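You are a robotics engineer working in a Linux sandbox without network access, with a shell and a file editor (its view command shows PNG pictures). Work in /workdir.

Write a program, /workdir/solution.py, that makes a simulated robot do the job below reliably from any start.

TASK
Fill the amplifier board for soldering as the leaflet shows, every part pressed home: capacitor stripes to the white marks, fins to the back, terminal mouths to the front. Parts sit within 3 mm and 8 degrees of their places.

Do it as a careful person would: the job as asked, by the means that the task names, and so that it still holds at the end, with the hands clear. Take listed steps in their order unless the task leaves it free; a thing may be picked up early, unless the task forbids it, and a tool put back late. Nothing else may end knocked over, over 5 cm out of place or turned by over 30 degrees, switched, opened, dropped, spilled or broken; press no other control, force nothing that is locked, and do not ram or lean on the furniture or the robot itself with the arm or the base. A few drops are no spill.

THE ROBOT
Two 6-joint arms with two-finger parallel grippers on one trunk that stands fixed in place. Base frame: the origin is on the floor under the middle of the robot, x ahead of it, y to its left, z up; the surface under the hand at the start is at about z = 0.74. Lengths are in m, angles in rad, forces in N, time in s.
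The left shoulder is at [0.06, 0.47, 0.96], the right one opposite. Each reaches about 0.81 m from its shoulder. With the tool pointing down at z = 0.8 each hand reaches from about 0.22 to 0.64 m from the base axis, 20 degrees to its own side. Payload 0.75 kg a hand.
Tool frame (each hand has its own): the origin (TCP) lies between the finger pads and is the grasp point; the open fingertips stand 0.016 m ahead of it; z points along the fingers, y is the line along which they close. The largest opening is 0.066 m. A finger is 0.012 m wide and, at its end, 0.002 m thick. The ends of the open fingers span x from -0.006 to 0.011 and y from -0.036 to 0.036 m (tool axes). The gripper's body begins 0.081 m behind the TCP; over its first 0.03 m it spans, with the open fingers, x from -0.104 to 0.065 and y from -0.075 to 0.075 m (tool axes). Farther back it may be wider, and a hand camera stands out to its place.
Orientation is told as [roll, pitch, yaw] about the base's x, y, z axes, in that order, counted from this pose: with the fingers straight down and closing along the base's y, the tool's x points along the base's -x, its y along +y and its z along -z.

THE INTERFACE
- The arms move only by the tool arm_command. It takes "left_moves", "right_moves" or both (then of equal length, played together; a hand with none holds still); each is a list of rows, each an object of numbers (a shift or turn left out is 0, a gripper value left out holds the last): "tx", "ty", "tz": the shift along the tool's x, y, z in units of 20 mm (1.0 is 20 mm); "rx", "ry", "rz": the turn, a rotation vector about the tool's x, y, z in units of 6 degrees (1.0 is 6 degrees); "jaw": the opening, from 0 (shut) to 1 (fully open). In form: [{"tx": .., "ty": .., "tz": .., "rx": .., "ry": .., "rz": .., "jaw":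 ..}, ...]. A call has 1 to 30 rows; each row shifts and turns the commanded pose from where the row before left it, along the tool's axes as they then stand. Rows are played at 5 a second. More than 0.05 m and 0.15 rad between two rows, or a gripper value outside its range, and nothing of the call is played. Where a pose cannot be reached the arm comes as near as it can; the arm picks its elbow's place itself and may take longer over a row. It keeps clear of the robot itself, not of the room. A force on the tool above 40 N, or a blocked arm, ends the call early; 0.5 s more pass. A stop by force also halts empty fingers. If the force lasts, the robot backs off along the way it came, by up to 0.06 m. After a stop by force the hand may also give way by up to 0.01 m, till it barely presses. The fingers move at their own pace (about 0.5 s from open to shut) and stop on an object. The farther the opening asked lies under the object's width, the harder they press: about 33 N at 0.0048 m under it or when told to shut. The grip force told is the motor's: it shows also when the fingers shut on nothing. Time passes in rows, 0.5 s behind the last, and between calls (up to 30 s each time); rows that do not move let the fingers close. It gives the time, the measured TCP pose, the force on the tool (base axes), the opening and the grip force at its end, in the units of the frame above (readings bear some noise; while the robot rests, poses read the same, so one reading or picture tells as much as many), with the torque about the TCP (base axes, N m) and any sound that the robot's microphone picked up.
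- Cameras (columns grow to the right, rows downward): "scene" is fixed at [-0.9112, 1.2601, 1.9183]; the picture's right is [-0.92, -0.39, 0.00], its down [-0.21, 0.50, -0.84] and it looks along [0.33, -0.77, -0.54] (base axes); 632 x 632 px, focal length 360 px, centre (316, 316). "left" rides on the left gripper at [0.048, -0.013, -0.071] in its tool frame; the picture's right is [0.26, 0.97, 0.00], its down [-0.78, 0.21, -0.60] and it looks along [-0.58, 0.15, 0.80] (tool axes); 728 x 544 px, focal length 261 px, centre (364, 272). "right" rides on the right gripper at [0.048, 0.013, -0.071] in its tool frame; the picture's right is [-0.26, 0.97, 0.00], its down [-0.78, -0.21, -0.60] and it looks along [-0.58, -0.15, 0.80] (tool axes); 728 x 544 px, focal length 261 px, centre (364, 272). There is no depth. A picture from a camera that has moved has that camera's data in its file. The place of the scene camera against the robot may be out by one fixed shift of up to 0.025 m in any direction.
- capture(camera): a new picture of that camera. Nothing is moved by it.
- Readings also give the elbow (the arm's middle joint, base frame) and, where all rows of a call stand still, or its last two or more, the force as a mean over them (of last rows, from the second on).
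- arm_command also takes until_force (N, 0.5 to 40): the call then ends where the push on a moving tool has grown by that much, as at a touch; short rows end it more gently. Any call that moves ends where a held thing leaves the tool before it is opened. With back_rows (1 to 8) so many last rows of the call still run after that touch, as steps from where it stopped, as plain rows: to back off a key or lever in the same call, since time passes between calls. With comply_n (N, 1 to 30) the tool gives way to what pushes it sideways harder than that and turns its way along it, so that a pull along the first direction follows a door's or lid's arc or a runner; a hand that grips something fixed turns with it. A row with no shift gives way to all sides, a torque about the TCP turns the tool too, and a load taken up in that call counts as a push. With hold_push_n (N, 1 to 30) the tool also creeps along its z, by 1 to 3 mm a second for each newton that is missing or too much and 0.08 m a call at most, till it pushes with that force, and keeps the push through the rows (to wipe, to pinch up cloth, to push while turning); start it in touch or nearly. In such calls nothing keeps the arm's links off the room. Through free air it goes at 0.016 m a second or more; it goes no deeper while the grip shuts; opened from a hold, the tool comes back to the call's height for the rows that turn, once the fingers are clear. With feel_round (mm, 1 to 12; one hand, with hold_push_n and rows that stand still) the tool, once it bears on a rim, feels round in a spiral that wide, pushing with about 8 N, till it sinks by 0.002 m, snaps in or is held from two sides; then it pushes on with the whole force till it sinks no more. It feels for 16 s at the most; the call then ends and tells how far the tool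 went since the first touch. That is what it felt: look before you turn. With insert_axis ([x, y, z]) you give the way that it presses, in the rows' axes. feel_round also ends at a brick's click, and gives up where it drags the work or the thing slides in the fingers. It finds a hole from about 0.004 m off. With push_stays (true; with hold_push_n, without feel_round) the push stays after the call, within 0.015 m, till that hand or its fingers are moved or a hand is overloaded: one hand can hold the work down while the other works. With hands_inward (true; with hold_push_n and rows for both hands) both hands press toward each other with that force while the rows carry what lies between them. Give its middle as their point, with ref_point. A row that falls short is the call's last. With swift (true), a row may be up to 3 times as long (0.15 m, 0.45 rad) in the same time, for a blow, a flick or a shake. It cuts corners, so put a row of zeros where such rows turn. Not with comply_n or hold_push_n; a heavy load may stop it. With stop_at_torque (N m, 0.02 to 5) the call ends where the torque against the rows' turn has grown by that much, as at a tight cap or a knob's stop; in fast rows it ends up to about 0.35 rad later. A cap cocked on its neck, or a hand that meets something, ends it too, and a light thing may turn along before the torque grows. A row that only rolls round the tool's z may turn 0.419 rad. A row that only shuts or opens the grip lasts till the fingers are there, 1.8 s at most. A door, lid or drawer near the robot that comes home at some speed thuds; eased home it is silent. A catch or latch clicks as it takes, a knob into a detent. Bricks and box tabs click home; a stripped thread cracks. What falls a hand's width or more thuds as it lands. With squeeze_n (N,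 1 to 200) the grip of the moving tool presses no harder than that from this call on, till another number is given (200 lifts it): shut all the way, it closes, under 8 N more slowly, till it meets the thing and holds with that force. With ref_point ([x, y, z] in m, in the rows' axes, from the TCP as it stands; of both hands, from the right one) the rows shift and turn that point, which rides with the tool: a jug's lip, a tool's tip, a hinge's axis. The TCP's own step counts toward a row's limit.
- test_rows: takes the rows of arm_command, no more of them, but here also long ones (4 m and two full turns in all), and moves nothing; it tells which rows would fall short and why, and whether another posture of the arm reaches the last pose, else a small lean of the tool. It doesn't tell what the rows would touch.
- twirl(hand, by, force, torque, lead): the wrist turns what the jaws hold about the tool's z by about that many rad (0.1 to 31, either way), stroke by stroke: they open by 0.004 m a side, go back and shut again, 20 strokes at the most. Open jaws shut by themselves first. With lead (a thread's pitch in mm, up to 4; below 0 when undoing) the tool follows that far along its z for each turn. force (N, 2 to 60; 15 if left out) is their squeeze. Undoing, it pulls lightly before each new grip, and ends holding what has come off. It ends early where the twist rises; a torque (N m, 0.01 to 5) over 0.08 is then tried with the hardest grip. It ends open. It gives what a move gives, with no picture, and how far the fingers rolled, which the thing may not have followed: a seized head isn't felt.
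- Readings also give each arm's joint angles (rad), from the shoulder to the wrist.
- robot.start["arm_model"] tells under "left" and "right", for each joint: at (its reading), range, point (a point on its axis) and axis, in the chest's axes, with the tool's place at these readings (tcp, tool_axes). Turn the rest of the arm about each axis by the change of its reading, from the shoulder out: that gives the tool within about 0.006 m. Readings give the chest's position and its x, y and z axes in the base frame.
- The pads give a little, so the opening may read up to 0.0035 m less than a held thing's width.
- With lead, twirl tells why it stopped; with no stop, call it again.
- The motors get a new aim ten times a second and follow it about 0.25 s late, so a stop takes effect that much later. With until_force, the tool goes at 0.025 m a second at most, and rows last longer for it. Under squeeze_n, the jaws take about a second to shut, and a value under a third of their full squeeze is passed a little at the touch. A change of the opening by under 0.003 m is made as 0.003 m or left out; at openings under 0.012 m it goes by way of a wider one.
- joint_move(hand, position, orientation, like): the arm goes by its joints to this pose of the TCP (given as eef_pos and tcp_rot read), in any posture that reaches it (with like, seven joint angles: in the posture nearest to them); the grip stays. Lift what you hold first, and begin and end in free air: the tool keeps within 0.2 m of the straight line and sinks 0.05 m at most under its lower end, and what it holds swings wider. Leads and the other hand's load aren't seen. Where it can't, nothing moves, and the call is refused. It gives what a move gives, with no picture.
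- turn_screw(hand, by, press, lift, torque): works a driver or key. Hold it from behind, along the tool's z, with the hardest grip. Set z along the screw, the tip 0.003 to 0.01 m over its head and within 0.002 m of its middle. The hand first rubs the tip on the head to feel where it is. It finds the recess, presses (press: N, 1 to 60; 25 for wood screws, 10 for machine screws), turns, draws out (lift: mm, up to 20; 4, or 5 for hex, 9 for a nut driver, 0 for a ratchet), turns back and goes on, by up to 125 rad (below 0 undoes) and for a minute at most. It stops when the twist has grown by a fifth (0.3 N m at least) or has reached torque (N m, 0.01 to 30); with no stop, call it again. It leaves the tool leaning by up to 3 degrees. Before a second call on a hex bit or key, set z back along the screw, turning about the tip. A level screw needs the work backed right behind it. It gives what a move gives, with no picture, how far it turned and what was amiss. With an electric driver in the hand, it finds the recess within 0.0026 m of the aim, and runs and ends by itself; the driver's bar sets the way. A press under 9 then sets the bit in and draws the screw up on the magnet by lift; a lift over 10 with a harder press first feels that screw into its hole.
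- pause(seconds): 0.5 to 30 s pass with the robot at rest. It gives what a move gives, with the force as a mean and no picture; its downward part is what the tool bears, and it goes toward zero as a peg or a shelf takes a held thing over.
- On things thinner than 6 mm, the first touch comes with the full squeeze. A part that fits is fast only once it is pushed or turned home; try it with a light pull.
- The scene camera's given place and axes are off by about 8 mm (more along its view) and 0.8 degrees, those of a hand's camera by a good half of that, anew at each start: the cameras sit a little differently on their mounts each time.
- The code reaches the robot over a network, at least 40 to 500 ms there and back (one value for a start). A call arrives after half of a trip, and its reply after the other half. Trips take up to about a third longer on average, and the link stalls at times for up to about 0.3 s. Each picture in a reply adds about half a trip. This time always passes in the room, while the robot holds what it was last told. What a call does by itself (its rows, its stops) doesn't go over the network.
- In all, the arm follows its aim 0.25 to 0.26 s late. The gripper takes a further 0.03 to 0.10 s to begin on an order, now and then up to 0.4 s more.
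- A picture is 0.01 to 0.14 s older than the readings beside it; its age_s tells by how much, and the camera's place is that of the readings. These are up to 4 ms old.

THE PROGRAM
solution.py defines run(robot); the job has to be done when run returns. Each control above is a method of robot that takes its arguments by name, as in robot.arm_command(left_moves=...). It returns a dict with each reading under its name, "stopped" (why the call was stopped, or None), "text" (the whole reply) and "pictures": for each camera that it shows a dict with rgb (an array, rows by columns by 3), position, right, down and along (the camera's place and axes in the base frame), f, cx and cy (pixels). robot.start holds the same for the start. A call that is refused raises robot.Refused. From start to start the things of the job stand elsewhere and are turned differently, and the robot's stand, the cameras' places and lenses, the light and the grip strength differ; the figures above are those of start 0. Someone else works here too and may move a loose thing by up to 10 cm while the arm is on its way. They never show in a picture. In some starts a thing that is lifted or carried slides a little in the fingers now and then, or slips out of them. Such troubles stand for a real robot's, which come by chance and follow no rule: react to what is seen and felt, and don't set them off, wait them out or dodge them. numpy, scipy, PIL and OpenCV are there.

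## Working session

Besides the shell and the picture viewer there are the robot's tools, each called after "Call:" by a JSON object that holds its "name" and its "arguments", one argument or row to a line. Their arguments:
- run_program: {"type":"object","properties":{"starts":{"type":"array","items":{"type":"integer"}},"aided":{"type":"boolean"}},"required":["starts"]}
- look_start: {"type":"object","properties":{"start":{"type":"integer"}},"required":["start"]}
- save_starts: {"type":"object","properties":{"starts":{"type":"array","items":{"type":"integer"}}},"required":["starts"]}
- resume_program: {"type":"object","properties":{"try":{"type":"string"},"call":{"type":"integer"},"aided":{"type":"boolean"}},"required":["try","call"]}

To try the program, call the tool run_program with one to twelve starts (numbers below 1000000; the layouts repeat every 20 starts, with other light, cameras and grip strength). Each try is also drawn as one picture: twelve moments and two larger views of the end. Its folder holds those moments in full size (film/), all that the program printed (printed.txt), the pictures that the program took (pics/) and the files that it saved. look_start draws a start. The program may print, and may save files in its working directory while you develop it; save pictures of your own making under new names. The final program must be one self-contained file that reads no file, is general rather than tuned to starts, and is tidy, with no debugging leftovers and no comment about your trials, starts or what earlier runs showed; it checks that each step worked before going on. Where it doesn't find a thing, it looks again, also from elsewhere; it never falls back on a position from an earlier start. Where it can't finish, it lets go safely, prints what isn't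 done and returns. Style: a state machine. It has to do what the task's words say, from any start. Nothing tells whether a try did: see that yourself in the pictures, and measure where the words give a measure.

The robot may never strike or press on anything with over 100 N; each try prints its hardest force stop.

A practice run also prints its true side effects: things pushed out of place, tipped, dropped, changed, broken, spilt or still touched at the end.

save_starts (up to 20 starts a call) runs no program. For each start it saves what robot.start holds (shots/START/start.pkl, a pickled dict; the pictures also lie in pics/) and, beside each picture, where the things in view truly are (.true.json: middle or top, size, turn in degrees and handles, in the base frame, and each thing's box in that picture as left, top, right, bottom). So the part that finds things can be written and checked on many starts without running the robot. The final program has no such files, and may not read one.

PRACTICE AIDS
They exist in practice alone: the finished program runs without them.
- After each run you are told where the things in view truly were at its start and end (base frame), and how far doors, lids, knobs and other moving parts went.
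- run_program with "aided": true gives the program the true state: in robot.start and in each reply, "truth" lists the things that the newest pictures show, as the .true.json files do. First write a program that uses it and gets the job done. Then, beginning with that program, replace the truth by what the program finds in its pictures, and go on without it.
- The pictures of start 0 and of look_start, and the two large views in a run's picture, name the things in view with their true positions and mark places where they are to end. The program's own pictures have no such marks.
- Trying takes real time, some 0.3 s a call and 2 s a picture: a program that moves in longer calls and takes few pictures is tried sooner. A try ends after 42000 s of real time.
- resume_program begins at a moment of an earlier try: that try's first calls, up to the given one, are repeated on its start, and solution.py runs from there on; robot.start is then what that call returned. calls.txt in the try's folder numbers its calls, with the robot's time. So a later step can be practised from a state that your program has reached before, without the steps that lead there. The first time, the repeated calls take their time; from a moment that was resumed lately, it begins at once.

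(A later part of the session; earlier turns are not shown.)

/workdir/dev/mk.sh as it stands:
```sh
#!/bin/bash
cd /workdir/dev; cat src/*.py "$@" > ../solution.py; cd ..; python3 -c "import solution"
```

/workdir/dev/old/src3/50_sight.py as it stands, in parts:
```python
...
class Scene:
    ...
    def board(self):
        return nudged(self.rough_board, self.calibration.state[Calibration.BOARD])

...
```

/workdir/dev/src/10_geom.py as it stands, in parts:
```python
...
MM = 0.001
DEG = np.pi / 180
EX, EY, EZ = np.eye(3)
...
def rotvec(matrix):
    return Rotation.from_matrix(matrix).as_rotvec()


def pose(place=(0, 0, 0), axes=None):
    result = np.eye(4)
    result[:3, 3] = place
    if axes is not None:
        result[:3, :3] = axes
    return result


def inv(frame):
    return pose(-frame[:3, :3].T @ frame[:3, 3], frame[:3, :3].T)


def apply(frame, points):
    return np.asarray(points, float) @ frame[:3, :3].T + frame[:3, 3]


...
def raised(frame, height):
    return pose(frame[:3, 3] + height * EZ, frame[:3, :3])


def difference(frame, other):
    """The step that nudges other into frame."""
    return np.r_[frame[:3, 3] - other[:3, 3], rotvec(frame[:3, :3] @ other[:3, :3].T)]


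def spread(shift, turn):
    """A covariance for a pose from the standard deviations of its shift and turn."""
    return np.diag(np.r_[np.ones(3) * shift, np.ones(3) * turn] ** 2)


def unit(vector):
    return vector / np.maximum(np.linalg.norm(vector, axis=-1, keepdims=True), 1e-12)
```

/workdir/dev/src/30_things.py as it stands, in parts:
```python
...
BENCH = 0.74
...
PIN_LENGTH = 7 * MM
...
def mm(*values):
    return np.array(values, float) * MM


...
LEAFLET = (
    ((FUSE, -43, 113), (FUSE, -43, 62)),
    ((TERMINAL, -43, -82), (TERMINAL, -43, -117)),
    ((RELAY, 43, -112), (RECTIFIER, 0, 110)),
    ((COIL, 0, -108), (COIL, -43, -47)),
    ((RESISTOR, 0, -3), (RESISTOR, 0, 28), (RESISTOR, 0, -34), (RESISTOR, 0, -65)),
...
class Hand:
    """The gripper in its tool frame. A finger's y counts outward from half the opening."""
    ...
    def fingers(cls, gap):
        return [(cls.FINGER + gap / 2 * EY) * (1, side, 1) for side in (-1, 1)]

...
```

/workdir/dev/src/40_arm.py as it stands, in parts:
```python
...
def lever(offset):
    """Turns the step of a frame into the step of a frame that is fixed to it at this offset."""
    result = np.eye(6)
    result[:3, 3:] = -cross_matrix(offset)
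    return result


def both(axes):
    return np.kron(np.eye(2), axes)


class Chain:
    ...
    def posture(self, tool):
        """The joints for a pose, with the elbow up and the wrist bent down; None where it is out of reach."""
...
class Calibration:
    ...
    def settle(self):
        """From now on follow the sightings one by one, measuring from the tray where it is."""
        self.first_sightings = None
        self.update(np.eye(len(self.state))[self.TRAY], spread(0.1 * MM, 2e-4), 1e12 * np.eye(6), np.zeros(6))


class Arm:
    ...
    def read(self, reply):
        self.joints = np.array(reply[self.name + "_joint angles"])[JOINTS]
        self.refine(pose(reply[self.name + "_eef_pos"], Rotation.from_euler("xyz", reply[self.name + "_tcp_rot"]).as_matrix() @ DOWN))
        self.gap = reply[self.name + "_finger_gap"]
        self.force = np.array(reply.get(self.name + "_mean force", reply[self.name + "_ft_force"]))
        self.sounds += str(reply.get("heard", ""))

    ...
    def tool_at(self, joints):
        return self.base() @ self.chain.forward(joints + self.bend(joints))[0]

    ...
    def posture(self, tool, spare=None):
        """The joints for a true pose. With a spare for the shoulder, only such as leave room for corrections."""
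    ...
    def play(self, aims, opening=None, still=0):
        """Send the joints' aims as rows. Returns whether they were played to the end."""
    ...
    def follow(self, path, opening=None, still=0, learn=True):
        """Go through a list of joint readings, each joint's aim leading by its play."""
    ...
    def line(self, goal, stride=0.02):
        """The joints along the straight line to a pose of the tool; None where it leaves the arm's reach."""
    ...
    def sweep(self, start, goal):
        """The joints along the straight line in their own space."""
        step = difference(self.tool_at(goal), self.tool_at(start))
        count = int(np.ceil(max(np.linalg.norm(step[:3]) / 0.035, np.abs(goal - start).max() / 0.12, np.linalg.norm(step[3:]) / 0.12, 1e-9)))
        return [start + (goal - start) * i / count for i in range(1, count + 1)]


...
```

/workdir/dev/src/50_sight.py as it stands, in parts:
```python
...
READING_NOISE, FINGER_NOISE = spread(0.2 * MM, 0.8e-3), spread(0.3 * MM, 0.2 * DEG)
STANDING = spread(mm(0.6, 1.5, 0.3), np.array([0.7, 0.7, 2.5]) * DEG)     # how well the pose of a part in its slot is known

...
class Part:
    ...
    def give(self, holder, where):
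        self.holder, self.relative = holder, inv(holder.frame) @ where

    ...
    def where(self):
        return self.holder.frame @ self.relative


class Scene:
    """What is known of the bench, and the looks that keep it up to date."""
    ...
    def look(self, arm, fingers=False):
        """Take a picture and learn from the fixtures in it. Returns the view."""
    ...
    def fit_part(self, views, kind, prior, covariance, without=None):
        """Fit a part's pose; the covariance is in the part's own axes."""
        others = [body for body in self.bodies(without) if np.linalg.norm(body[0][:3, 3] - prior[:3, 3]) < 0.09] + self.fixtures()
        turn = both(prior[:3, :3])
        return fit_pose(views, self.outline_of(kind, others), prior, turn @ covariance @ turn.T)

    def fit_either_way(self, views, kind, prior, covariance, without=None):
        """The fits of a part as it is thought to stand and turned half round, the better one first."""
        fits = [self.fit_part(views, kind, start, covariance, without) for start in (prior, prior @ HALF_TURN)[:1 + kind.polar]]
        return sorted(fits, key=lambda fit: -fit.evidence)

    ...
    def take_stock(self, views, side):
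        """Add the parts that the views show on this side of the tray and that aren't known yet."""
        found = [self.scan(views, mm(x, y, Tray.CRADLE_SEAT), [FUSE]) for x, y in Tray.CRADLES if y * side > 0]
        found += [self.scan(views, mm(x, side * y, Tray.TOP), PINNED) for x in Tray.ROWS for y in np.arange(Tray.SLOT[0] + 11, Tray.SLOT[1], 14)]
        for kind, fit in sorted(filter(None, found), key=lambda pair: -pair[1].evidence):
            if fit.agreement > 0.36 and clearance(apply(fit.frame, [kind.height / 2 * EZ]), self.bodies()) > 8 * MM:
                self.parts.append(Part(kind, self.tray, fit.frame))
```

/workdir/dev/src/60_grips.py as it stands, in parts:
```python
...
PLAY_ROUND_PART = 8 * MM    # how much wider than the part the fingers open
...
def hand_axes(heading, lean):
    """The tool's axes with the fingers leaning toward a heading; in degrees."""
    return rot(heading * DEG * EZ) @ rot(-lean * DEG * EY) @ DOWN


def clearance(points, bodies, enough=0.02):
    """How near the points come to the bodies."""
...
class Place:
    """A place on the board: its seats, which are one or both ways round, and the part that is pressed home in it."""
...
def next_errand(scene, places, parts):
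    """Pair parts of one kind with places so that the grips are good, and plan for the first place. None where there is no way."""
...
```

```bash
cd /workdir/dev && cat > src/70_hands.py <<'E'


# ---------------------------------------------------------------- moving among the things

class Trouble(Exception):
    """A step didn't work."""


class Worker:
    """The moves of one arm among the things on the bench."""
    ROOM = 15 * MM      # kept to all things on the way

    def __init__(self, scene, arm):
        self.scene, self.arm = scene, arm

    @property
    def held(self):
        return next((part for part in self.scene.parts if part.holder is self.arm), None)

    def travel(self, goal, opening=None):
        """Go to a pose in free air, over whatever stands between."""
        arm, part = self.arm, self.held
        end = arm.posture(goal)
        if end is None:
            raise Trouble("a pose is out of reach")
        points = Hand.points(max(arm.gap, opening or 0), arm.mount)
        if part:
            points = np.vstack([points, apply(part.relative, part.kind.skin)])
        obstacles = self.scene.obstacles(part)
        for lift in (0, 0.05, 0.1, 0.16, 0.24):
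            rise = lift * np.eye(6)[1]
            path = arm.sweep(arm.joints - rise, end - rise)
            if all(clearance(apply(arm.tool_at(joints), points), obstacles, self.ROOM) >= self.ROOM for joints in path[:-1]):
                break
        if lift:
            path = arm.sweep(arm.joints, arm.joints - rise) + path + arm.sweep(end - rise, end)
        if not arm.follow(path, opening, still=2):
            raise Trouble("the arm was stopped on its way")

    def visit(self, frame, place, heading=0, lean=0, opening=Hand.OPENING):
        """Bring the hand to a place in a frame, leaning further if its reach asks for that. Returns whether it got there."""
        goals = (frame @ pose(place, hand_axes(heading, lean + more)) for more in (0, 10, -10, 20, 30))
        goal = next((goal for goal in goals if self.arm.posture(goal) is not None), None)
        if goal is not None:
            self.travel(goal, None if self.held else opening)
        return goal is not None

    def stand_by(self):
        """Get out of the other arm's way, well above the bench."""
        place = np.array([0.38, 0.42 * self.arm.side, BENCH + 0.26])
        if np.linalg.norm(self.arm.tool[:3, 3] - place) > 0.05:
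            self.visit(np.eye(4), place)

    def go(self, goal, stride=20 * MM, learn=True):
        """Go straight to a pose."""
        path = self.arm.line(goal, stride)
        if path is None or not self.arm.follow(path, learn=learn):
            raise Trouble("the arm was stopped")

    def rise(self, height, stride=8 * MM):
        self.go(raised(self.arm.tool, height), stride, learn=False)

    def miss(self, goal, point):
        """How far a point of the tool is from where it is in the goal's pose."""
        return apply(self.arm.tool, point) - apply(goal, point)

    def trim(self, goal, point, across, along, tries=6):
        """Move until a point of the tool is within so much of its goal, sideways and in height. Returns what is left."""
        for _ in range(tries):
            miss = self.miss(goal, point)
            if np.hypot(*miss[:2]) < across and abs(miss[2]) < along:
                break
            self.go(raised(goal, miss[2]) if abs(miss[2]) < along else goal)
        return self.miss(goal, point)

    def spot(self, part):
        """Look for a part where it is thought to stand, and note how it does. Returns whether it is there."""
        views = [self.scene.look(self.arm)]
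        for doubt in (STANDING, 6 * STANDING):
            fits = self.scene.fit_either_way(views, part.kind, part.where, doubt, part)
            if fits[0].agreement > SEEN:
                part.give(part.holder, fits[0].frame)
                return True
        return False

    def check_held(self, slide=0.5 * MM, pivot=2 * DEG):
        """Look how the part lies between the fingers."""
        arm, part = self.arm, self.held
        if arm.gap < 2 * MM:
            raise Trouble(f"the {part.kind.name} has left the fingers")
        views = [self.scene.look(arm)]
        about = lever(part.relative[:3, 3] - Hand.PAD)
        slope = both(part.relative[:3, :3].T) @ about
        fits = []
        for doubt in (spread((slide, 0.4 * MM, slide), (1.5 * DEG, pivot, 1.5 * DEG)), spread(mm(2.5, 0.5, 2.5), np.array([3, 10, 3]) * DEG)):
            fits.append(self.scene.fit_part(views, part.kind, part.where, slope @ doubt @ slope.T, part))
            if fits[-1].agreement > 0.5:
                break
        best = max(fits, key=lambda fit: fit.evidence)
        if best.agreement < SEEN:
            raise Trouble(f"the {part.kind.name} isn't seen between the fingers")
        part.give(arm, best.frame)

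    def land(self, goal, across):
        """Lower the held part until its pins touch their seat. across tells how much a miss counts along each of the seat's axes."""
        part = self.held
        tool, tips = goal @ inv(part.relative), apply(part.relative, -PIN_LENGTH * EZ)
        for _ in range(5):
            self.trim(raised(tool, PIN_LENGTH + 7 * MM), tips, 1.0 * MM, 2.5 * MM, 5)
            self.go(raised(tool, PIN_LENGTH - 2 * MM), 4 * MM, learn=False)
            if np.linalg.norm(self.miss(tool, tips) @ goal[:3, :3] * across) < 1.3 * MM:
                return
            self.go(raised(tool, PIN_LENGTH + 7 * MM), learn=False)
        raise Trouble(f"the {part.kind.name} can't be brought over its seat")

    def press(self, goal, forces, done):
        """Press the landed part down ever harder, keeping it upright, until done(height over its seat) holds. Returns whether it did."""
        arm, part = self.arm, self.held
        tool = goal @ inv(part.relative)
        ahead = unit(np.cross(tool[:3, 1], EZ))     # the part can swing about the closing line, so the hand has to stay over it this way
        rest = apply(tool, Hand.PAD)
        way = apply(goal, -PIN_LENGTH * EZ) - rest
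        way /= -way[2]
        rest[:2] += self.miss(tool, apply(part.relative, -PIN_LENGTH * EZ))[:2] / 2
        bias, forces, waited = 0.0, list(forces), 0
        while forces:
            pad = apply(arm.tool, Hand.PAD)
            drift, height = (pad - rest) @ ahead, pad[2] - rest[2]
            bias = np.clip(bias - 700 * np.sign(drift) * max(abs(drift) - 0.4 * MM, 0), -4, 4)
            if not arm.press(-1.2 * drift * ahead - np.clip(height, 0, 2 * MM) * EZ, forces[0] * way + bias * ahead, pad, 2):
                return False
            pad = apply(arm.tool, Hand.PAD)
            drift, height = (pad - rest) @ ahead, pad[2] - rest[2]
            if done(height):
                return True
            if abs(drift) > 4 * MM or forces[0] > 16 and height > PIN_LENGTH - 1.5 * MM:
                return False
            if abs(drift) > 1.5 * MM and waited < 4:
                waited += 1
            else:
                forces.pop(0)
        return False

    def ease(self):
        """Stop pressing."""
        self.arm.press(np.zeros(3), -1e-6 * EZ, apply(self.arm.tool, Hand.PAD), 2)

    def open(self):
        self.arm.play([], max(self.arm.gap + PLAY_ROUND_PART + 1 * MM, 14 * MM), still=1)
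E
cat > src/80_job.py <<'E'


# ---------------------------------------------------------------- the job

class State(Enum):
    SURVEY = auto()         # find the tray and the board, and learn how the arms truly move
    STOCK = auto()          # find the parts
    CHOOSE = auto()         # plan the next carry
    APPROACH = auto()       # look at the part from close by
    GRASP = auto()
    CARRY = auto()
    SET_DOWN = auto()       # into a slot of the tray, for a new grip
    PRESS_HOME = auto()
    RELEASE = auto()
    RECOVER = auto()
    INSPECT = auto()
    FINISH = auto()
    DONE = auto()


class Job:
    """The state machine. Each state is the method of its name and returns the next state."""
    TRIES = 6       # failures after which a place is left empty

    def __init__(self, robot):
        self.scene = Scene(robot)
        self.workers = [Worker(self.scene, arm) for arm in self.scene.arms]
        self.places = [Place(*place) for step in LEAFLET for place in step]
        self.place = self.errand = self.worker = None
        self.searches = 0

    def run(self):
        state = State.SURVEY
        while state is not State.DONE:
            try:
                state = getattr(self, state.name.lower())()
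            except Trouble as trouble:
                print(f"{state.name.lower()}: {trouble}")
                state = State.FINISH if state is State.RECOVER or self.place is None else State.RECOVER

    def use(self, arm):
        """Make this arm the one at work; the other one stands by."""
        for worker in self.workers:
            if worker.arm is arm:
                self.worker = worker
            else:
                worker.stand_by()
        return self.worker

    def loose_parts(self, kind):
        seated = [place.part for place in self.places]
        return [part for part in self.scene.parts if part.kind is kind and part not in seated]

    def open_places(self, kind):
        return [place for place in self.places if place.kind is kind and place.part is None and place.failures < self.TRIES]

    def survey(self):
        scene = self.scene
        for arm in scene.arms:
            worker, side = self.use(arm), arm.side
            lookouts = ((0.47, 0.15, -20), (0.40, 0.05, -10), (0.45, 0.3, -35), (0.5, 0.0, 0), (0.35, 0.2, 10))
            if not any(worker.visit(np.eye(4), (x, side * y, BENCH + 0.26), side * heading, 25) and scene.survey(arm) for x, y, heading in lookouts):
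                raise Trouble("the tray and the board aren't found")
            if scene.calibration.first_sightings is not None:
                for x, y, z, heading, lean, opening in ((-15, 200, 150, 0, 10, 66), (-45, 100, 120, -25, 20, 40), (-5, 0, 120, -40, 42, 20),
                                                        (-85, 30, 120, -50, 20, 66), (-45, 140, 120, -90, 0, 66), (-15, 280, 120, 60, 0, 40)):
                    if worker.visit(scene.tray.frame, mm(x, side * y, z), side * heading, lean, opening * MM):
                        scene.look(arm, fingers=True)
        if scene.calibration.first_sightings is not None:
            scene.calibration.settle()
        return State.STOCK

    def stock(self):
        scene = self.scene
        x, y, heading = ((0, 0, 0), (-20, 35, 15), (15, -30, -20))[self.searches % 3]
        self.searches += 1
        for arm in sorted(scene.arms, key=lambda arm: arm is not self.worker.arm):
            worker, side, views = self.use(arm), arm.side, []
            for row, along in ((-100, 315), (-40, 315), (20, 315), (20, 245), (-40, 245), (-100, 245), (-120, 60)):
                if worker.visit(scene.tray.frame, mm(row + x, side * (along + y), 103), side * heading):
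                    views.append(scene.look(arm))
            scene.take_stock(views, side)
        missing = any(len(self.loose_parts(place.kind)) < len(self.open_places(place.kind)) for place in self.places)
        return State.STOCK if missing and self.searches % 3 else State.CHOOSE

    def choose(self):
        self.place = next((place for place in self.places if place in self.open_places(place.kind)), None)
        if self.place is None:
            return State.INSPECT
        parts = self.loose_parts(self.place.kind)
        self.errand = next_errand(self.scene, self.open_places(self.place.kind), parts) if parts else None
        if self.errand is None:
            self.place.failures += 2
            return State.STOCK
        return State.APPROACH

    def approach(self):
        part, grip, worker = self.errand.part, self.errand.grip, self.use(self.errand.arm)
        planned = part.where
        worker.travel(raised(planned @ grip.tool, self.hover()), grip.opening)
        if not worker.spot(part):
            self.scene.parts.remove(part)
            raise Trouble(f"the {part.kind.name} isn't where it was")
        if part.where[:3, 0] @ planned[:3, 0] < 0:
            self.place.failures += 1
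            return State.CHOOSE
        return State.GRASP

    def hover(self):
        return max(45 * MM, self.over_top() + 8 * MM)

    def over_top(self):
        """How far the hand has to be over its grip for the fingers to clear the part."""
        return self.errand.part.kind.height - apply(self.errand.grip.tool, Hand.PAD)[2] + 13 * MM

    def grasp(self):
        part, grip, worker, arm = self.errand.part, self.errand.grip, self.worker, self.errand.arm
        goal = part.where @ grip.tool
        worker.trim(raised(goal, self.over_top()), Hand.PAD, 1.5 * MM, 3 * MM)
        worker.go(goal, 6 * MM)
        if np.linalg.norm(worker.trim(goal, Hand.PAD, 1.0 * MM, 1.5 * MM)) > 3.5 * MM:
            raise Trouble(f"the fingers don't get down to the {part.kind.name}")
        arm.play([], 0, still=1)
        if not -5 * MM < arm.gap - grip.width < 2 * MM or arm.gap < 2 * MM:
            raise Trouble(f"the fingers don't hold the {part.kind.name} as planned")
        part.give(arm, part.where)
        part.relative[1, 3] -= apply(part.relative, apply(grip.tool, Hand.PAD))[1]      # the fingers have centred it
        worker.rise(12 * MM, 4 * MM)
        worker.rise(self.hover() - 12 * MM)
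        worker.check_held(0.8 * MM, 3 * DEG)
        return State.CARRY

    def carry(self):
        errand, worker = self.errand, self.worker
        worker.travel(raised(errand.goal @ inv(errand.part.relative), 45 * MM))
        worker.check_held()
        return State.PRESS_HOME if errand.fixture is self.scene.board else State.SET_DOWN

    def line_up(self):
        errand, worker = self.errand, self.worker
        worker.go(raised(errand.goal @ inv(errand.part.relative), PIN_LENGTH + 10 * MM), 8 * MM)
        worker.check_held()

    def set_down(self):
        errand, worker = self.errand, self.worker
        for _ in range(4):
            self.line_up()
            worker.land(errand.goal, (1.5, 0.4, 0))
            if worker.press(errand.goal, (3, 5, 7), lambda height: height < 1.0 * MM):
                return State.RELEASE
            worker.ease()
        raise Trouble(f"the {errand.part.kind.name} doesn't go into the slot")

    def press_home(self):
        errand, worker, arm = self.errand, self.worker, self.errand.arm
        for _ in range(4):
            self.line_up()
            worker.land(errand.goal, (1, 1, 0))
            arm.sounds = ""
            home = worker.press(errand.goal, (5, 9, 13, 16, 19, 22, 25, 28, 31), lambda height: "snap" in arm.sounds)
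            self.scene.board.doubt(1 * MM, 0.3 * DEG)
            if home:
                self.place.part = errand.part
                return State.RELEASE
            worker.ease()
        raise Trouble(f"the {errand.part.kind.name} doesn't go home")

    def release(self):
        errand, worker = self.errand, self.worker
        worker.ease()
        errand.part.give(errand.fixture, errand.goal)
        worker.open()
        worker.rise(self.hover())
        if not worker.spot(errand.part):
            self.place.part = None
            self.scene.parts.remove(errand.part)
            raise Trouble(f"the {errand.part.kind.name} isn't seen on its seat")
        return State.CHOOSE

    def recover(self):
        worker = self.worker
        self.place.failures += 1
        part = worker.held
        if part and worker.arm.gap > 2 * MM:
            worker.rise(30 * MM)
            return State.CARRY if self.place.failures < 3 else State.FINISH
        if part:
            self.scene.parts.remove(part)
        worker.open()
        worker.rise(40 * MM)
        return State.CHOOSE

    def inspect(self):
        return State.FINISH

    def finish(self):
        for worker in self.workers:
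            worker.stand_by()
        for place in self.places:
            if place.part is None:
                print(f"Not done: a {place.kind.name} isn't pressed home.")
        return State.DONE


def run(robot):
    Job(robot).run()
E
python3 - <<'E'
def sub(f,a,b):
    s=open(f).read(); assert s.count(a)==1,(f,a,s.count(a)); open(f,'w').write(s.replace(a,b))
sub('/workdir/dev/src/50_sight.py','STANDING = ','SEEN = 0.36     # the share of its edges that a part shows at least\nSTANDING = ')
sub('/workdir/dev/src/50_sight.py','fit.agreement > 0.36','fit.agreement > SEEN')
E
cat > dbg.py <<'E'


# ---- development hooks
import pickle, time, os
np.set_printoptions(precision=1,suppress=True,linewidth=200)
class D: views=[]; calls=[]; truth=None; n=0; job=None; state=''; t0=time.time(); log=open('log.txt','w'); fits=[]
def say(*a): print(*a,file=D.log,flush=True)
class Rec:
    def __init__(s,robot): s.r=robot; s.start=robot.start; s.Refused=robot.Refused
    def __getattr__(s,k):
        def f(**kw):
            rep=getattr(s.r,k)(**kw); D.n+=1
            if rep.get('truth'): D.truth=rep['truth']
            extra=[l for l in rep['text'].split('\n') if not l.startswith(('left','right','chest','t:','taken','stops so far'))]
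            if extra or rep['stopped']: say('     !',D.n,rep['stopped'],extra)
            D.calls.append((k,kw,{a:b for a,b in rep.items() if a not in('pictures','truth','text')}))
            return rep
        return f
def gdesc(T):
    R=T[:3,:3]; return 'hd %.0f ln %.0f h %.0f'%(np.degrees(np.arctan2(-R[0,1],R[1,1])),np.degrees(np.arcsin(R[2,0]*-1)),apply(T,Hand.PAD)[2]*1e3)
def truth(part):
    c=apply(part.where,mm(0,0,10)); T=[t for t in (D.truth or []) if part.kind.name.split()[-1] in t['name'] and (part.kind.name.split()[-1]!='capacitor' or part.kind.name in t['name'])]
    if not T: return ''
    t=min(T,key=lambda t:np.linalg.norm(t['centre']-c)); return t['centre'][:2],t['yaw'],t['tilt'],t['foot_top_z'][0]
def wrap(cls,name):
    def deco(g):
        f=getattr(cls,name); setattr(cls,name,lambda s,*a,**k:g(f,s,*a,**k))
    return deco
for _st in State:
    if _st is State.DONE: continue
    def _g(f,s,_n=_st.name):
        D.state=_n; D.job=s; n=D.n
        try: r=f(s)
        except Trouble as t: say('  TROUBLE',_n,t,'call',D.n); raise
        if _n=='CHOOSE' and r is State.APPROACH:
            e=s.errand; say('%s %s %s %s %s -> %s call %d t %.0f'%(e.part.kind.name,s.place.seats[0][:2,3]*1e3,e.part.relative[:2,3]*1e3,e.arm.name,gdesc(e.grip.tool),'board' if e.fixture is s.scene.board else e.seat[:2,3]*1e3,D.n,time.time()-D.t0))
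        if _n=='STOCK': say('stock',len(s.scene.parts),D.n,round(time.time()-D.t0),[(p.kind.name[:4],*(p.relative[:2,3]*1e3).round().astype(int).tolist(),int(round(p.relative[0,0]))) for p in s.scene.parts if p.holder is s.scene.tray])
        if _n in('RELEASE','STOCK','FINISH'): save()
        if _n=='RELEASE' and globals().get('LIMIT') and sum(p.part is not None for p in s.places)>=LIMIT: return State.FINISH
        return r
    wrap(Job,_st.name.lower())(_g)
def save(): pickle.dump((D.views,D.calls),open('x.pkl','wb'))
def snap_parts(sc): return [(p.kind.name,p.where,isinstance(p.holder,Arm)) for p in sc.parts]
@wrap(Scene,'look')
def _(f,s,arm,fingers=False):
    c=inv(s.board.frame)@arm.tool; v=f(s,arm,fingers); D.moved=(apply(inv(s.board.frame)@arm.tool,Hand.PAD)-apply(c,Hand.PAD))*1e3; D.fits=[]
    D.look='v%d %s mv %.1f'%(len(D.views),'/'.join('%.2f'%x.agreement for x in v.fits),np.linalg.norm(D.moved))
    D.views.append(dict(tag=D.state,camera=v.camera,gap=arm.gap,tool=arm.tool,f=v.f,hand=arm.name,truth=D.truth,n=D.n,board=s.board.frame,tray=s.tray.frame,parts=snap_parts(s),mount=arm.mount))
    if D.state in('SURVEY','STOCK'): say('   ',D.look,D.moved)
    return v
@wrap(Scene,'fit_part')
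def _(f,s,*a,**k):
    r=f(s,*a,**k); D.fits.append('%.2f'%r.agreement); return r
def _seen(name):
    def g(f,s,*a,**k):
        part=a[0] if name=='spot' else s.held; F=part.relative
        try: return f(s,*a,**k)
        finally:
            d=difference(part.relative,F); D.views[-1]['parts']=snap_parts(s.scene)
            say('   %-5s'%D.state[:5].lower(),D.look,'fit','/'.join(D.fits),d[:3]*1e3,d[3:]/DEG,'gap %.1f'%(s.arm.gap*1e3),truth(part))
    wrap(Worker,name)(g)
_seen('spot'); _seen('check_held')
@wrap(Worker,'land')
def _(f,s,goal,across):
    n=D.n; f(s,goal,across); W=inv(goal)@s.held.where; say('     land',(apply(W,-EZ*PIN_LENGTH)+EZ*PIN_LENGTH)*1e3,rotvec(W[:3,:3])/DEG,'calls',D.n-n)
@wrap(Arm,'press')
def _(f,s,shift,force,point,rows=1):
    r=f(s,shift,force,point,rows); e=D.job.errand
    if e.part.holder is s and np.linalg.norm(force)>1:
        T=e.goal@inv(e.part.relative); ahead=unit(np.cross(T[:3,1],EZ)); B=np.array([ahead,np.cross(EZ,ahead),EZ]); m=apply(s.tool,Hand.PAD)-apply(T,Hand.PAD)
        say('     F',B@force,'pad',B@m*1e3,'rot',B@difference(s.tool,T)[3:]/DEG,'ft',(B@s.force).round(),s.sounds)
    return r
def run(robot):
    try: Job(Rec(robot)).run()
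    finally: save(); print('calls',D.n,'time',round(time.time()-D.t0))
E
./mk.sh dbg.py; echo ok
```

```text
ok
```

Call:
{"name": "run_program", "arguments": {
  "starts": [2],
  "aided": true
}}

```text
start 2: the program ran to its end; ended at 300 s after 253 calls; force stops 3, the hardest at 44 N; side effects: ab fuse1 is still touched; picture: runs/020_start2/film.png
truly, at the start (base frame, m): big capacitor middle [0.64, 0.21, 0.782], turned -90.0 degrees; big capacitor middle [0.64, 0.35, 0.782], turned 90.0 degrees; medium capacitor middle [0.565, 0.21, 0.777], turned -90.0 degrees; medium capacitor middle [0.64, -0.35, 0.777], turned -90.0 degrees; slim capacitor middle [0.49, 0.28, 0.773], turned 90.0 degrees; cement resistor middle [0.49, 0.21, 0.774], turned -90.0 degrees; cement resistor middle [0.565, 0.28, 0.774], turned -90.0 degrees; copper coil middle [0.565, 0.35, 0.772], turned -90.0 degrees; copper coil middle [0.565, -0.21, 0.772], turned -90.0 degrees; finned transistor middle [0.645, 0.28, 0.777], turned -90.0 degrees; finned transistor middle [0.645, -0.21, 0.777], turned -90.0 degrees; speaker relay middle [0.64, -0.28, 0.774], turned 90.0 degrees; bridge rectifier middle [0.49, 0.35, 0.772], turned -90.0 degrees; terminal block middle [0.49, -0.21, 0.771], turned -90.0 degrees; terminal block middle [0.565, -0.28, 0.771], turned 90.0 degrees; cartridge fuse middle [0.459, -0.045, 0.764], turned -90.0 degrees
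truly, at the end (base frame, m): big capacitor middle [0.64, 0.21, 0.782], turned -90.0 degrees; big capacitor middle [0.64, 0.35, 0.782], turned 90.0 degrees; medium capacitor middle [0.64, -0.35, 0.777], turned -90.0 degrees; slim capacitor middle [0.49, -0.35, 0.773], turned -90.0 degrees; cement resistor middle [0.49, -0.28, 0.774], turned -90.0 degrees; cement resistor middle [0.565, -0.35, 0.774], turned -90.0 degrees; copper coil middle [0.565, -0.21, 0.772], turned -90.0 degrees; finned transistor middle [0.645, 0.28, 0.777], turned -90.0 degrees; speaker relay middle [0.64, -0.28, 0.774], turned 90.0 degrees; terminal block middle [0.49, -0.21, 0.771], turned -90.0 degrees; terminal block middle [0.565, -0.28, 0.771], turned 90.0 degrees; cartridge fuse middle [0.536, 0.139, 0.801], turned 87.0 degrees; cartridge fuse middle [0.379, 0.421, 0.997], turned 1.0 degrees
press_home: the fuse doesn't go home
press_home: the fuse doesn't go home
recover: the arm was stopped
Not done: a fuse isn't pressed home.
Not done: a terminal block isn't pressed home.
Not done: a terminal block isn't pressed home.
Not done: a relay isn't pressed home.
Not done: a rectifier isn't pressed home.
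Not done: a coil isn't pressed home.
Not done: a coil isn't pressed home.
Not done: a resistor isn't pressed home.
Not done: a resistor isn't pressed home.
Not done: a resistor isn't pressed home.
Not done: a resistor isn't pressed home.
Not done: a slim capacitor isn't pressed home.
Not done: a slim capacitor isn't pressed home.
Not done: a medium capacitor isn't pressed home.
Not done: a medium capacitor isn't pressed home.
Not done: a transistor isn't pressed home.
Not done: a transistor isn't pressed home.
Not done: a big capacitor isn't pressed home.
Not done: a big capacitor isn't pressed home.
calls 253 time 868
```

```bash
cd /workdir && cat runs/020_start2/log.txt | cut -c1-220
```

```text
    v0 0.88/0.89/0.73 mv 0.9 [-0.6 -0.5 -0.3]
    v1 0.91/0.67/0.88 mv 0.8 [ 0.5 -0.1 -0.6]
    v2 0.87/0.60/0.88 mv 1.0 [ 0.3 -0.6  0.7]
    v3 0.92/0.83/0.85 mv 0.6 [-0.5  0.3 -0.1]
    v4 0.92/0.75/0.83 mv 0.2 [-0.   0.   0.2]
    v5 0.81/0.00/0.68 mv 0.3 [-0.1  0.1  0.2]
    v6 0.89/0.84/0.65 mv 2.3 [-1.  -2.   0.7]
    v7 0.88/0.63/0.82 mv 0.4 [-0.3 -0.1  0.2]
    v8 0.88/0.54/0.84 mv 0.6 [-0.3  0.5 -0.1]
    v9 0.83/0.74/0.78 mv 0.5 [-0.4 -0.1 -0.2]
    v10 0.90/0.74/0.75 mv 0.5 [-0.   0.1  0.5]
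    v11 0.87/0.00/0.68 mv 0.5 [0.1 0.1 0.5]
    v12 0.00/0.70 mv 0.5 [0.3 0.2 0.3]
    v13 0.00/0.69 mv 0.5 [-0.1  0.   0.4]
    v14 0.00/0.69 mv 0.5 [-0.1  0.4  0.2]
    v15 0.88/0.68 mv 0.3 [ 0.2 -0.1  0.3]
    v16 0.93/0.66 mv 0.5 [-0.1  0.1  0.5]
    v17 0.00/0.69 mv 0.4 [-0.1  0.1  0.4]
    v18 0.70/0.72 mv 0.3 [-0.3  0.1  0.1]
    v19 0.00/0.71 mv 0.5 [0.5 0.1 0. ]
    v20 0.00/0.72 mv 0.3 [-0.1 -0.1  0.3]
    v21 0.00/0.70 mv 0.5 [-0.1 -0.4  0.2]
    v22 0.89/0.66 mv 0.5 [-0.4 -0.2 -0.2]
    v23 0.95/0.70 mv 0.3 [-0.  -0.1  0.2]
    v24 0.00/0.68 mv 0.1 [ 0.  -0.1 -0. ]
    v25 0.73/0.83 mv 0.3 [-0.1  0.  -0.3]
stock 21 59 123 [('tran', 76, -210, 1), ('medi', 75, -350, 1), ('rela', 76, -280, -1), ('slim', -75, -350, 1), ('term', 0, -280, -1), ('term', -75, -210, 1), ('coil', 0, -210, 1), ('resi', -75, -280, 1), ('resi', 0, -350
fuse [-43. 113.] [-105.6   45.5] left hd -90 ln -0 h 5 -> board call 59 t 124
   appro v26 0.80/0.89 mv 0.6 fit 0.74 [-0.1 -0.4 -0.3] [-0.  -0.  -0.1] gap 18.0 ([0.459, 0.045], -90.0, 11, 0.758)
   grasp v27 0.76/0.86 mv 0.2 fit 0.69 [ 1.5  0.  -0.1] [ 0.   0.2 -0.4] gap 8.7 ([0.46, 0.046], -90.0, 12, 0.801)
   carry v28 0.71/0.85 mv 0.3 fit 0.76 [ 0.2  0.1 -0.2] [ 0.   0.1 -0.1] gap 8.7 ([0.532, 0.111], 90.0, 12, 0.845)
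   press v29 0.74/0.84 mv 0.3 fit 0.69 [-0.1  0.1  0. ] [ 0.  -0.1 -0.1] gap 8.7 ([0.532, 0.112], 90.0, 12, 0.813)
     land [-0.5  0.   5. ] [-0.1  0.1 -0.1] calls 2
     F [ 0.4  0.1 -5. ] pad [0.2 0.3 3.1] rot [ 0.1 -0.2 -0. ] ft [2. 4. 9.] 
     F [ 0.8  0.2 -9. ] pad [0.1 0.1 2.2] rot [ 0.  -0.1 -0. ] ft [ 0.  2. 14.] 
     F [  1.1   0.3 -13. ] pad [-0.1 -0.2 -0.1] rot [ 0.  -0.1 -0. ] ft [-3. -3. 17.] 
     ! 82 None ['heard: snap']
     F [  1.3   0.4 -16. ] pad [ 0.9  0.2 -5.6] rot [ 0.2 -0.4  0. ] ft [-1.  1. 16.] snap
   relea v30 0.73/0.85 mv 0.2 fit 0.77 [-0.1  0.  -0.1] [-0.4 -0.   0.1] gap 17.7 ([0.531, 0.114], 90.0, 12, 0.795)
fuse [-43.  62.] [-105.7  -45. ] left hd -90 ln 21 h 5 -> board call 86 t 195
   appro v31 0.74/0.86 mv 0.2 fit 0.67 [-0.1  0.2 -0.2] [ 0.1 -0.  -0.1] gap 17.7 ([0.459, -0.045], -90.0, 11, 0.758)
   grasp v32 0.75/0.85 mv 0.2 fit 0.69 [-0.2  0.2 -0.1] [-0.1  0.2 -0.4] gap 8.7 ([0.46, -0.04], -89.0, 11, 0.792)
   carry v33 0.89/0.88 mv 0.2 fit 0.67 [ 0.   0.1 -0.1] [-0.  -0.1 -0.1] gap 8.7 ([0.532, 0.066], -90.0, 11, 0.837)
   press v34 0.84/0.85 mv 0.5 fit 0.65 [ 0.  0. -0.] [0.  0.1 0. ] gap 8.7 ([0.531, 0.062], -90.0, 11, 0.813)
     land [-0.4 -0.   6.4] [-0.1 -0.4  0. ] calls 8
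     F [-0.2  0.1 -5. ] pad [-1.1  0.1  3.4] rot [ 0.6 -0.2  0.4] ft [ 1.  3. 10.] 
     F [ 0.2  0.2 -9. ] pad [-1.2  0.1  3.2] rot [ 0.6 -0.1  0.4] ft [-2. -3. 14.] 
     F [  0.6   0.3 -13. ] pad [-1.3  0.3  3.1] rot [ 0.8 -0.1  0.4] ft [-0.  1. 20.] 
     F [  1.1   0.4 -16. ] pad [-1.4  0.4  2.9] rot [ 0.8 -0.1  0.4] ft [-1. -0. 24.] 
     F [  1.7   0.5 -19. ] pad [-1.4  0.4  2.9] rot [ 0.9 -0.1  0.4] ft [-0.  3. 28.] 
     F [  2.2   0.5 -22. ] pad [-1.5  0.6  2.7] rot [ 1.  -0.2  0.5] ft [-1.  4. 31.] 
     F [  3.    0.5 -22. ] pad [-1.5  0.6  2.7] rot [ 1.  -0.2  0.5] ft [-3.  3. 32.] 
     F [  3.2   0.5 -22. ] pad [-1.5  0.6  2.7] rot [ 1.  -0.2  0.5] ft [-3.  4. 30.] 
     F [  3.2   0.5 -22. ] pad [-1.6  0.6  2.7] rot [ 1.1 -0.2  0.6] ft [-3.  3. 31.] 
     F [  3.2   0.5 -22. ] pad [-1.7  0.6  2.7] rot [ 1.1 -0.1  0.6] ft [-3.  1. 32.] 
     F [  3.1   0.6 -25. ] pad [-1.8  0.6  2.6] rot [ 1.1 -0.1  0.6] ft [-4. -1. 33.] 
     ! 122 stopped in row 2 (left hand): the force on the tool passed its limit at 43 N (the readings are from after the stop); the commanded pose is now the measured one ['stopped in row 2 (left hand): the force on the 
     F [  3.    0.7 -28. ] pad [-1.8  0.2  3.2] rot [ 1.1 -0.1  0.6] ft [-1. -1.  4.] 
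   press v35 0.84/0.85 mv 1.0 fit 0.70 [ 0.1 -0.  -0.2] [0.1 2.5 0.1] gap 8.7 ([0.531, 0.064], -90.0, 11, 0.816)
     land [-0.  -1.3  9.1] [-0.4 -0.7 -0. ] calls 2
     F [-0.4  0.1 -5. ] pad [-1.   0.5  3.9] rot [ 1.1 -0.3  0.2] ft [3. 5. 7.] 
     F [ 0.5  0.1 -5. ] pad [-1.   0.4  3.8] rot [ 1.1 -0.3  0.2] ft [-3. -5.  8.] 
     F [ 1.4  0.1 -5. ] pad [-0.7  0.5  3.7] rot [ 1.1 -0.3  0.3] ft [-5. -1. 12.] 
     F [ 1.9  0.2 -9. ] pad [-0.9  0.5  3.6] rot [ 1.4 -0.3  0.5] ft [-1.  2. 15.] 
     F [ 2.7  0.2 -9. ] pad [-1.   0.4  3.6] rot [ 1.5 -0.1  0.6] ft [-5. -2. 15.] 
     F [ 3.6  0.2 -9. ] pad [-0.8  0.4  3.5] rot [ 1.6 -0.1  0.6] ft [-5. -1. 16.] 
     F [  3.4   0.3 -13. ] pad [-0.8  0.3  3.4] rot [1.7 0.1 0.5] ft [-3. -0. 20.] 
     F [  3.3   0.4 -16. ] pad [-1.   0.4  3.4] rot [1.9 0.  0.5] ft [-3.  1. 23.] 
     F [  3.1   0.4 -19. ] pad [-1.2  0.5  3.4] rot [2.2 0.1 0.6] ft [-2.  2. 26.] 
     F [  3.    0.5 -22. ] pad [-1.3  0.6  3. ] rot [2.3 0.1 0.6] ft [-4.  2. 31.] 
     F [  2.9   0.6 -25. ] pad [-1.4  0.8  3.1] rot [2.5 0.1 0.9] ft [-2.  3. 36.] 
     F [  2.7   0.6 -28. ] pad [-1.5  0.5  2.9] rot [2.6 0.3 0.9] ft [-1.  3. 38.] 
     ! 140 stopped in row 2 (left hand): the force on the tool passed its limit at 44 N (the readings are from after the stop); the commanded pose is now the measured one ['stopped in row 2 (left hand): the force on the 
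     F [  2.6   0.7 -31. ] pad [-2.1  0.3  4.2] rot [2.7 0.4 0.8] ft [-2. -2.  1.] 
   press v36 0.84/0.85 mv 1.0 fit 0.66 [ 0.1 -0.  -0.1] [0.1 0.5 0.2] gap 8.7 ([0.528, 0.064], -90.0, 11, 0.813)
     land [ 0.3 -0.9  4.6] [ 0.  -0.  -0.1] calls 13
     F [-0.3  0.1 -5. ] pad [1.7 0.1 3.7] rot [ 0.  -0.1 -0.2] ft [-2. -3. 10.] 
     F [-1.1  0.2 -9. ] pad [1.1 0.3 2.2] rot [ 0.1 -0.1 -0.3] ft [ 2.  0. 14.] 
     F [ -1.5   0.3 -13. ] pad [1.2 0.4 0.3] rot [-0.1 -0.2 -0.1] ft [ 2.  0. 19.] 
     F [ -1.9   0.3 -16. ] pad [ 1.4  0.4 -0.5] rot [-0.1 -0.2 -0.1] ft [ 4.  1. 20.] 
     F [ -2.5   0.4 -19. ] pad [ 1.4  0.4 -1.2] rot [-0.1 -0.2 -0.1] ft [ 4.  1. 23.] 
     F [ -3.    0.4 -22. ] pad [ 1.6  0.5 -1.8] rot [-0.1 -0.2 -0. ] ft [ 4. -1. 26.] 
     F [ -3.7   0.5 -25. ] pad [ 1.6  0.7 -2.9] rot [-0.1 -0.2 -0. ] ft [10.  4. 33.] 
     F [ -4.4   0.6 -28. ] pad [ 0.9  0.8 -3. ] rot [-0.1 -0.2 -0. ] ft [ 8.  4. 37.] 
     ! 165 stopped in row 2 (left hand): the force on the tool passed its limit at 43 N (the readings are from after the stop); the commanded pose is now the measured one ['stopped in row 2 (left hand): the force on the 
     F [ -4.5   0.6 -31. ] pad [ 1.  -0.  -1.8] rot [-0.2 -0.1 -0.1] ft [-2. -3.  0.] 
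   press v37 0.83/0.84 mv 2.4 fit 0.40/0.67 [-1.3  0.  -3.7] [-0.  -8.  -0.1] gap 8.7 ([0.529, 0.067], -90.0, 13, 0.812)
     land [ 0.1 -0.2  4.5] [0.  0.2 0.2] calls 2
     F [-0.6  0.2 -5. ] pad [0.4 0.5 2.5] rot [-0.1  0.   0.1] ft [ 1. -1. 10.] 
     F [-1.1  0.3 -9. ] pad [0.4 0.5 2. ] rot [-0.2 -0.1  0. ] ft [-1. -3. 16.] 
     F [ -1.6   0.4 -13. ] pad [0.5 0.6 1.4] rot [-0.2 -0.1  0.1] ft [ 3. -0. 20.] 
     F [ -2.    0.6 -16. ] pad [0.6 0.6 0.9] rot [-0.2  0.   0.1] ft [ 4. -1. 21.] 
     F [ -2.5   0.7 -19. ] pad [0.4 0.9 0.5] rot [-0.2 -0.1  0.1] ft [ 7.  3. 26.] 
     F [ -2.8   0.8 -22. ] pad [0.2 1.  0.5] rot [-0.2  0.   0.1] ft [ 5.  2. 30.] 
     F [ -3.2   0.9 -25. ] pad [-0.1  1.   0.4] rot [-0.2  0.2  0. ] ft [ 2. -6. 28.] 
     F [ -3.6   1.  -28. ] pad [-0.2  1.1  0.1] rot [-0.3  0.3  0. ] ft [ 2. -5. 33.] 
     F [ -4.    1.1 -31. ] pad [-0.5  1.1  0.1] rot [-0.3  0.4 -0.1] ft [ 2. -6. 33.] 
  TROUBLE PRESS_HOME the fuse doesn't go home call 180
   carry v38 0.88/0.89 mv 1.4 fit 0.63 [ 0.3  0.1 -0.5] [ 0.1  0.5 -0.1] gap 8.7 ([0.532, 0.067], -90.0, 12, 0.844)
   press v39 0.82/0.84 mv 0.4 fit 0.65 [ 0.2 -0.1 -0.3] [-0.2  0.3 -0.1] gap 8.7 ([0.531, 0.068], -91.0, 12, 0.812)
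     land [0.1 0.1 5.1] [-0.1  0.3  0. ] calls 2
     F [-1.5  0.2 -5. ] pad [-0.2  0.2  2.6] rot [-0.3 -0.2  0.1] ft [ 2. -2.  6.] 
     F [-2.8  0.4 -9. ] pad [-0.2  0.2  1.8] rot [-0.3 -0.2  0.3] ft [ 4. -2. 13.] 
     F [ -4.    0.6 -13. ] pad [-0.6  0.4  1.5] rot [-0.3 -0.2  0.3] ft [ 4. -0. 21.] 
     F [ -4.8   0.7 -16. ] pad [-1.   0.5  1.4] rot [-0.2 -0.2  0.3] ft [ 5. -1. 21.] 
     F [ -5.3   0.8 -19. ] pad [-1.5  0.7  1.3] rot [-0.3  0.1  0.3] ft [ 2. -4. 23.] 
     F [ -5.5   0.9 -22. ] pad [-2.1  0.7  1.1] rot [-0.6  0.2  0.3] ft [ 3. -7. 26.] 
     F [ -4.4   0.9 -22. ] pad [-2.3  1.   1. ] rot [-0.6  0.5  0.4] ft [ 5. -1. 32.] 
     F [ -3.1   0.9 -22. ] pad [-2.6  1.   1. ] rot [-0.6  0.5  0.5] ft [ 1. -4. 30.] 
     F [ -2.8   0.9 -22. ] pad [-2.9  1.1  1. ] rot [-0.7  0.6  0.4] ft [ 0. -2. 32.] 
     F [ -2.8   0.9 -22. ] pad [-3.2  1.1  1. ] rot [-0.7  0.8  0.4] ft [-1. -6. 28.] 
     F [ -3.7   1.1 -25. ] pad [-3.6  1.2  0.9] rot [-0.8  1.2  0.5] ft [ 1. -5. 27.] 
     F [ -4.6   1.2 -28. ] pad [-4.1  1.4  0.8] rot [-0.8  1.4  0.5] ft [ 2. -4. 35.] 
   press v40 0.82/0.84 mv 4.0 fit 0.66 [ 0.1  0.  -0.1] [0.2 0.4 0.5] gap 8.7 ([0.531, 0.07], -91.0, 11, 0.815)
     land [0.  1.  4.1] [ 0.   0.2 -0.1] calls 3
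     F [-1.6  0.3 -5. ] pad [-0.6  0.5  3. ] rot [-0.2  0.   0.1] ft [-1. -4. 10.] 
     F [-3.   0.5 -9. ] pad [-0.1  0.4  1.7] rot [-0.4  0.1 -0.1] ft [ 1. -6. 14.] 
     F [ -4.3   0.7 -13. ] pad [-0.5  0.6  1.3] rot [-0.4  0.2 -0.1] ft [ 1. -3. 20.] 
     F [ -5.3   0.8 -16. ] pad [-1.   1.1  1.3] rot [-0.7  0.4 -0.3] ft [ 4. -4. 24.] 
     F [ -6.3   1.  -19. ] pad [-1.4  1.2  1.3] rot [-1.1  0.7 -0.7] ft [ 1. -8. 25.] 
     F [ -6.9   1.2 -22. ] pad [-2.   1.4  0.8] rot [-1.1  1.  -0.6] ft [ 5. -3. 31.] 
     F [ -7.2   1.3 -25. ] pad [-2.4  1.5  0.9] rot [-1.2  1.3 -0.6] ft [ 4. -8. 28.] 
     F [ -6.1   1.3 -25. ] pad [-3.   1.9  0.8] rot [-1.4  1.5 -0.6] ft [  2. -10.  29.] 
     F [ -4.7   1.3 -25. ] pad [-3.2  2.   0.9] rot [-1.5  1.8 -0.5] ft [-0. -9. 29.] 
     F [ -4.4   1.3 -25. ] pad [-3.6  2.2  0.9] rot [-1.7  2.1 -0.5] ft [ -0. -10.  30.] 
     F [ -4.4   1.3 -25. ] pad [-4.   2.4  0.8] rot [-1.7  2.4 -0.3] ft [-0. -9. 30.] 
     F [ -5.5   1.5 -28. ] pad [-4.3  2.8  0.6] rot [-2.   2.8 -0.4] ft [ 1. -7. 38.] 
     F [ -6.5   1.6 -31. ] pad [-4.6  2.8  0.7] rot [-2.5  3.3 -0.4] ft [ -1. -12.  35.] 
   press v41 0.82/0.84 mv 4.8 fit 0.71 [ 0.1 -0.  -0.2] [-0.   1.2  0. ] gap 8.7 ([0.533, 0.073], -92.0, 11, 0.813)
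     land [ 0.2 -0.8  4.7] [-0.3 -0.1  0.1] calls 2
     F [-2.   0.3 -5. ] pad [0.1 0.5 2.8] rot [ 0.  -0.3  0.1] ft [ 2.  0. 10.] 
     F [-3.6  0.5 -9. ] pad [-0.   0.3  2.1] rot [-0.1 -0.3  0.1] ft [ 3. -2. 15.] 
     F [ -5.1   0.7 -13. ] pad [-0.6  0.3  1.7] rot [-0.4 -0.1 -0.1] ft [ 2. -6. 18.] 
     F [ -5.9   0.8 -16. ] pad [-1.2  0.7  1.6] rot [-0.5  0.  -0. ] ft [ 3. -5. 21.] 
     F [ -5.1   0.8 -16. ] pad [-1.7  0.8  1.6] rot [-0.5  0.2  0.1] ft [ 3. -6. 23.] 
     F [ -3.9   0.8 -16. ] pad [-1.9  0.8  1.5] rot [-0.6  0.4  0. ] ft [-1. -6. 27.] 
     F [ -2.6   0.8 -16. ] pad [-2.2  0.8  1.5] rot [-0.8  0.6 -0. ] ft [-1. -5. 26.] 
     F [ -2.3   0.8 -16. ] pad [-2.4  0.9  1.6] rot [-0.7  0.7 -0.1] ft [-2. -6. 27.] 
     F [ -3.5   1.  -19. ] pad [-2.6  1.3  1.4] rot [-0.9  0.8 -0.2] ft [-0. -4. 29.] 
     F [ -4.7   1.1 -22. ] pad [-3.1  1.5  1.2] rot [-1.1  1.1 -0.3] ft [ 0. -6. 30.] 
     F [ -5.9   1.3 -25. ] pad [-3.7  1.4  1.3] rot [-1.4  1.4 -0.3] ft [ 0. -9. 30.] 
   press v42 0.83/0.84 mv 4.1 fit 0.63 [-0.5 -0.1 -0.1] [-0.2 -9.6 -0.1] gap 8.4 ([0.534, 0.076], -93.0, 17, 0.811)
     land [0.6 0.2 4.7] [-0.  -0.   0.1] calls 2
     F [-1.2  0.2 -5. ] pad [-0.7  0.7  1.5] rot [ 0.  -0.   0.2] ft [ 5.  4. 10.] 
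     F [-2.   0.4 -9. ] pad [-1.   0.7  1.3] rot [ 0.  -0.   0.2] ft [ 4.  2. 17.] 
     F [ -2.7   0.5 -13. ] pad [-1.3  0.7  1.1] rot [-0.1  0.1  0.2] ft [ 4.  2. 21.] 
     F [ -2.9   0.6 -16. ] pad [-1.8  0.6  1. ] rot [-0.3  0.4  0.1] ft [-1. -4. 23.] 
     F [ -2.    0.6 -16. ] pad [-2.   0.6  1. ] rot [-0.5  0.4  0.2] ft [-1. -5. 22.] 
     F [ -0.9   0.6 -16. ] pad [-2.1  0.7  0.9] rot [-0.8  0.8  0.2] ft [ 2.  0. 25.] 
     F [  0.1   0.6 -16. ] pad [-2.1  0.6  1. ] rot [-1.   1.1  0.2] ft [-3. -4. 21.] 
     F [  0.1   0.6 -16. ] pad [-2.1  0.6  1. ] rot [-1.2  1.2  0.1] ft [-4. -5. 24.] 
     F [ -0.6   0.8 -19. ] pad [-2.1  0.9  0.9] rot [-1.3  1.6  0.1] ft [-0. -3. 30.] 
     F [ -1.3   0.9 -22. ] pad [-2.3  0.8  1.1] rot [-1.7  1.8 -0. ] ft [ 1. -3. 21.] 
     F [ -2.   1. -25.] pad [-2.4  1.2  1.4] rot [-1.9  2.1  0. ] ft [ 6.  4. 16.] 
     F [ -2.8   1.1 -28. ] pad [-12.6   4.8  15.7] rot [-1.6  3.6  0.7] ft [-10. -15.   5.] 
  TROUBLE PRESS_HOME the fuse doesn't go home call 252
  TROUBLE RECOVER the arm was stopped call 252
```

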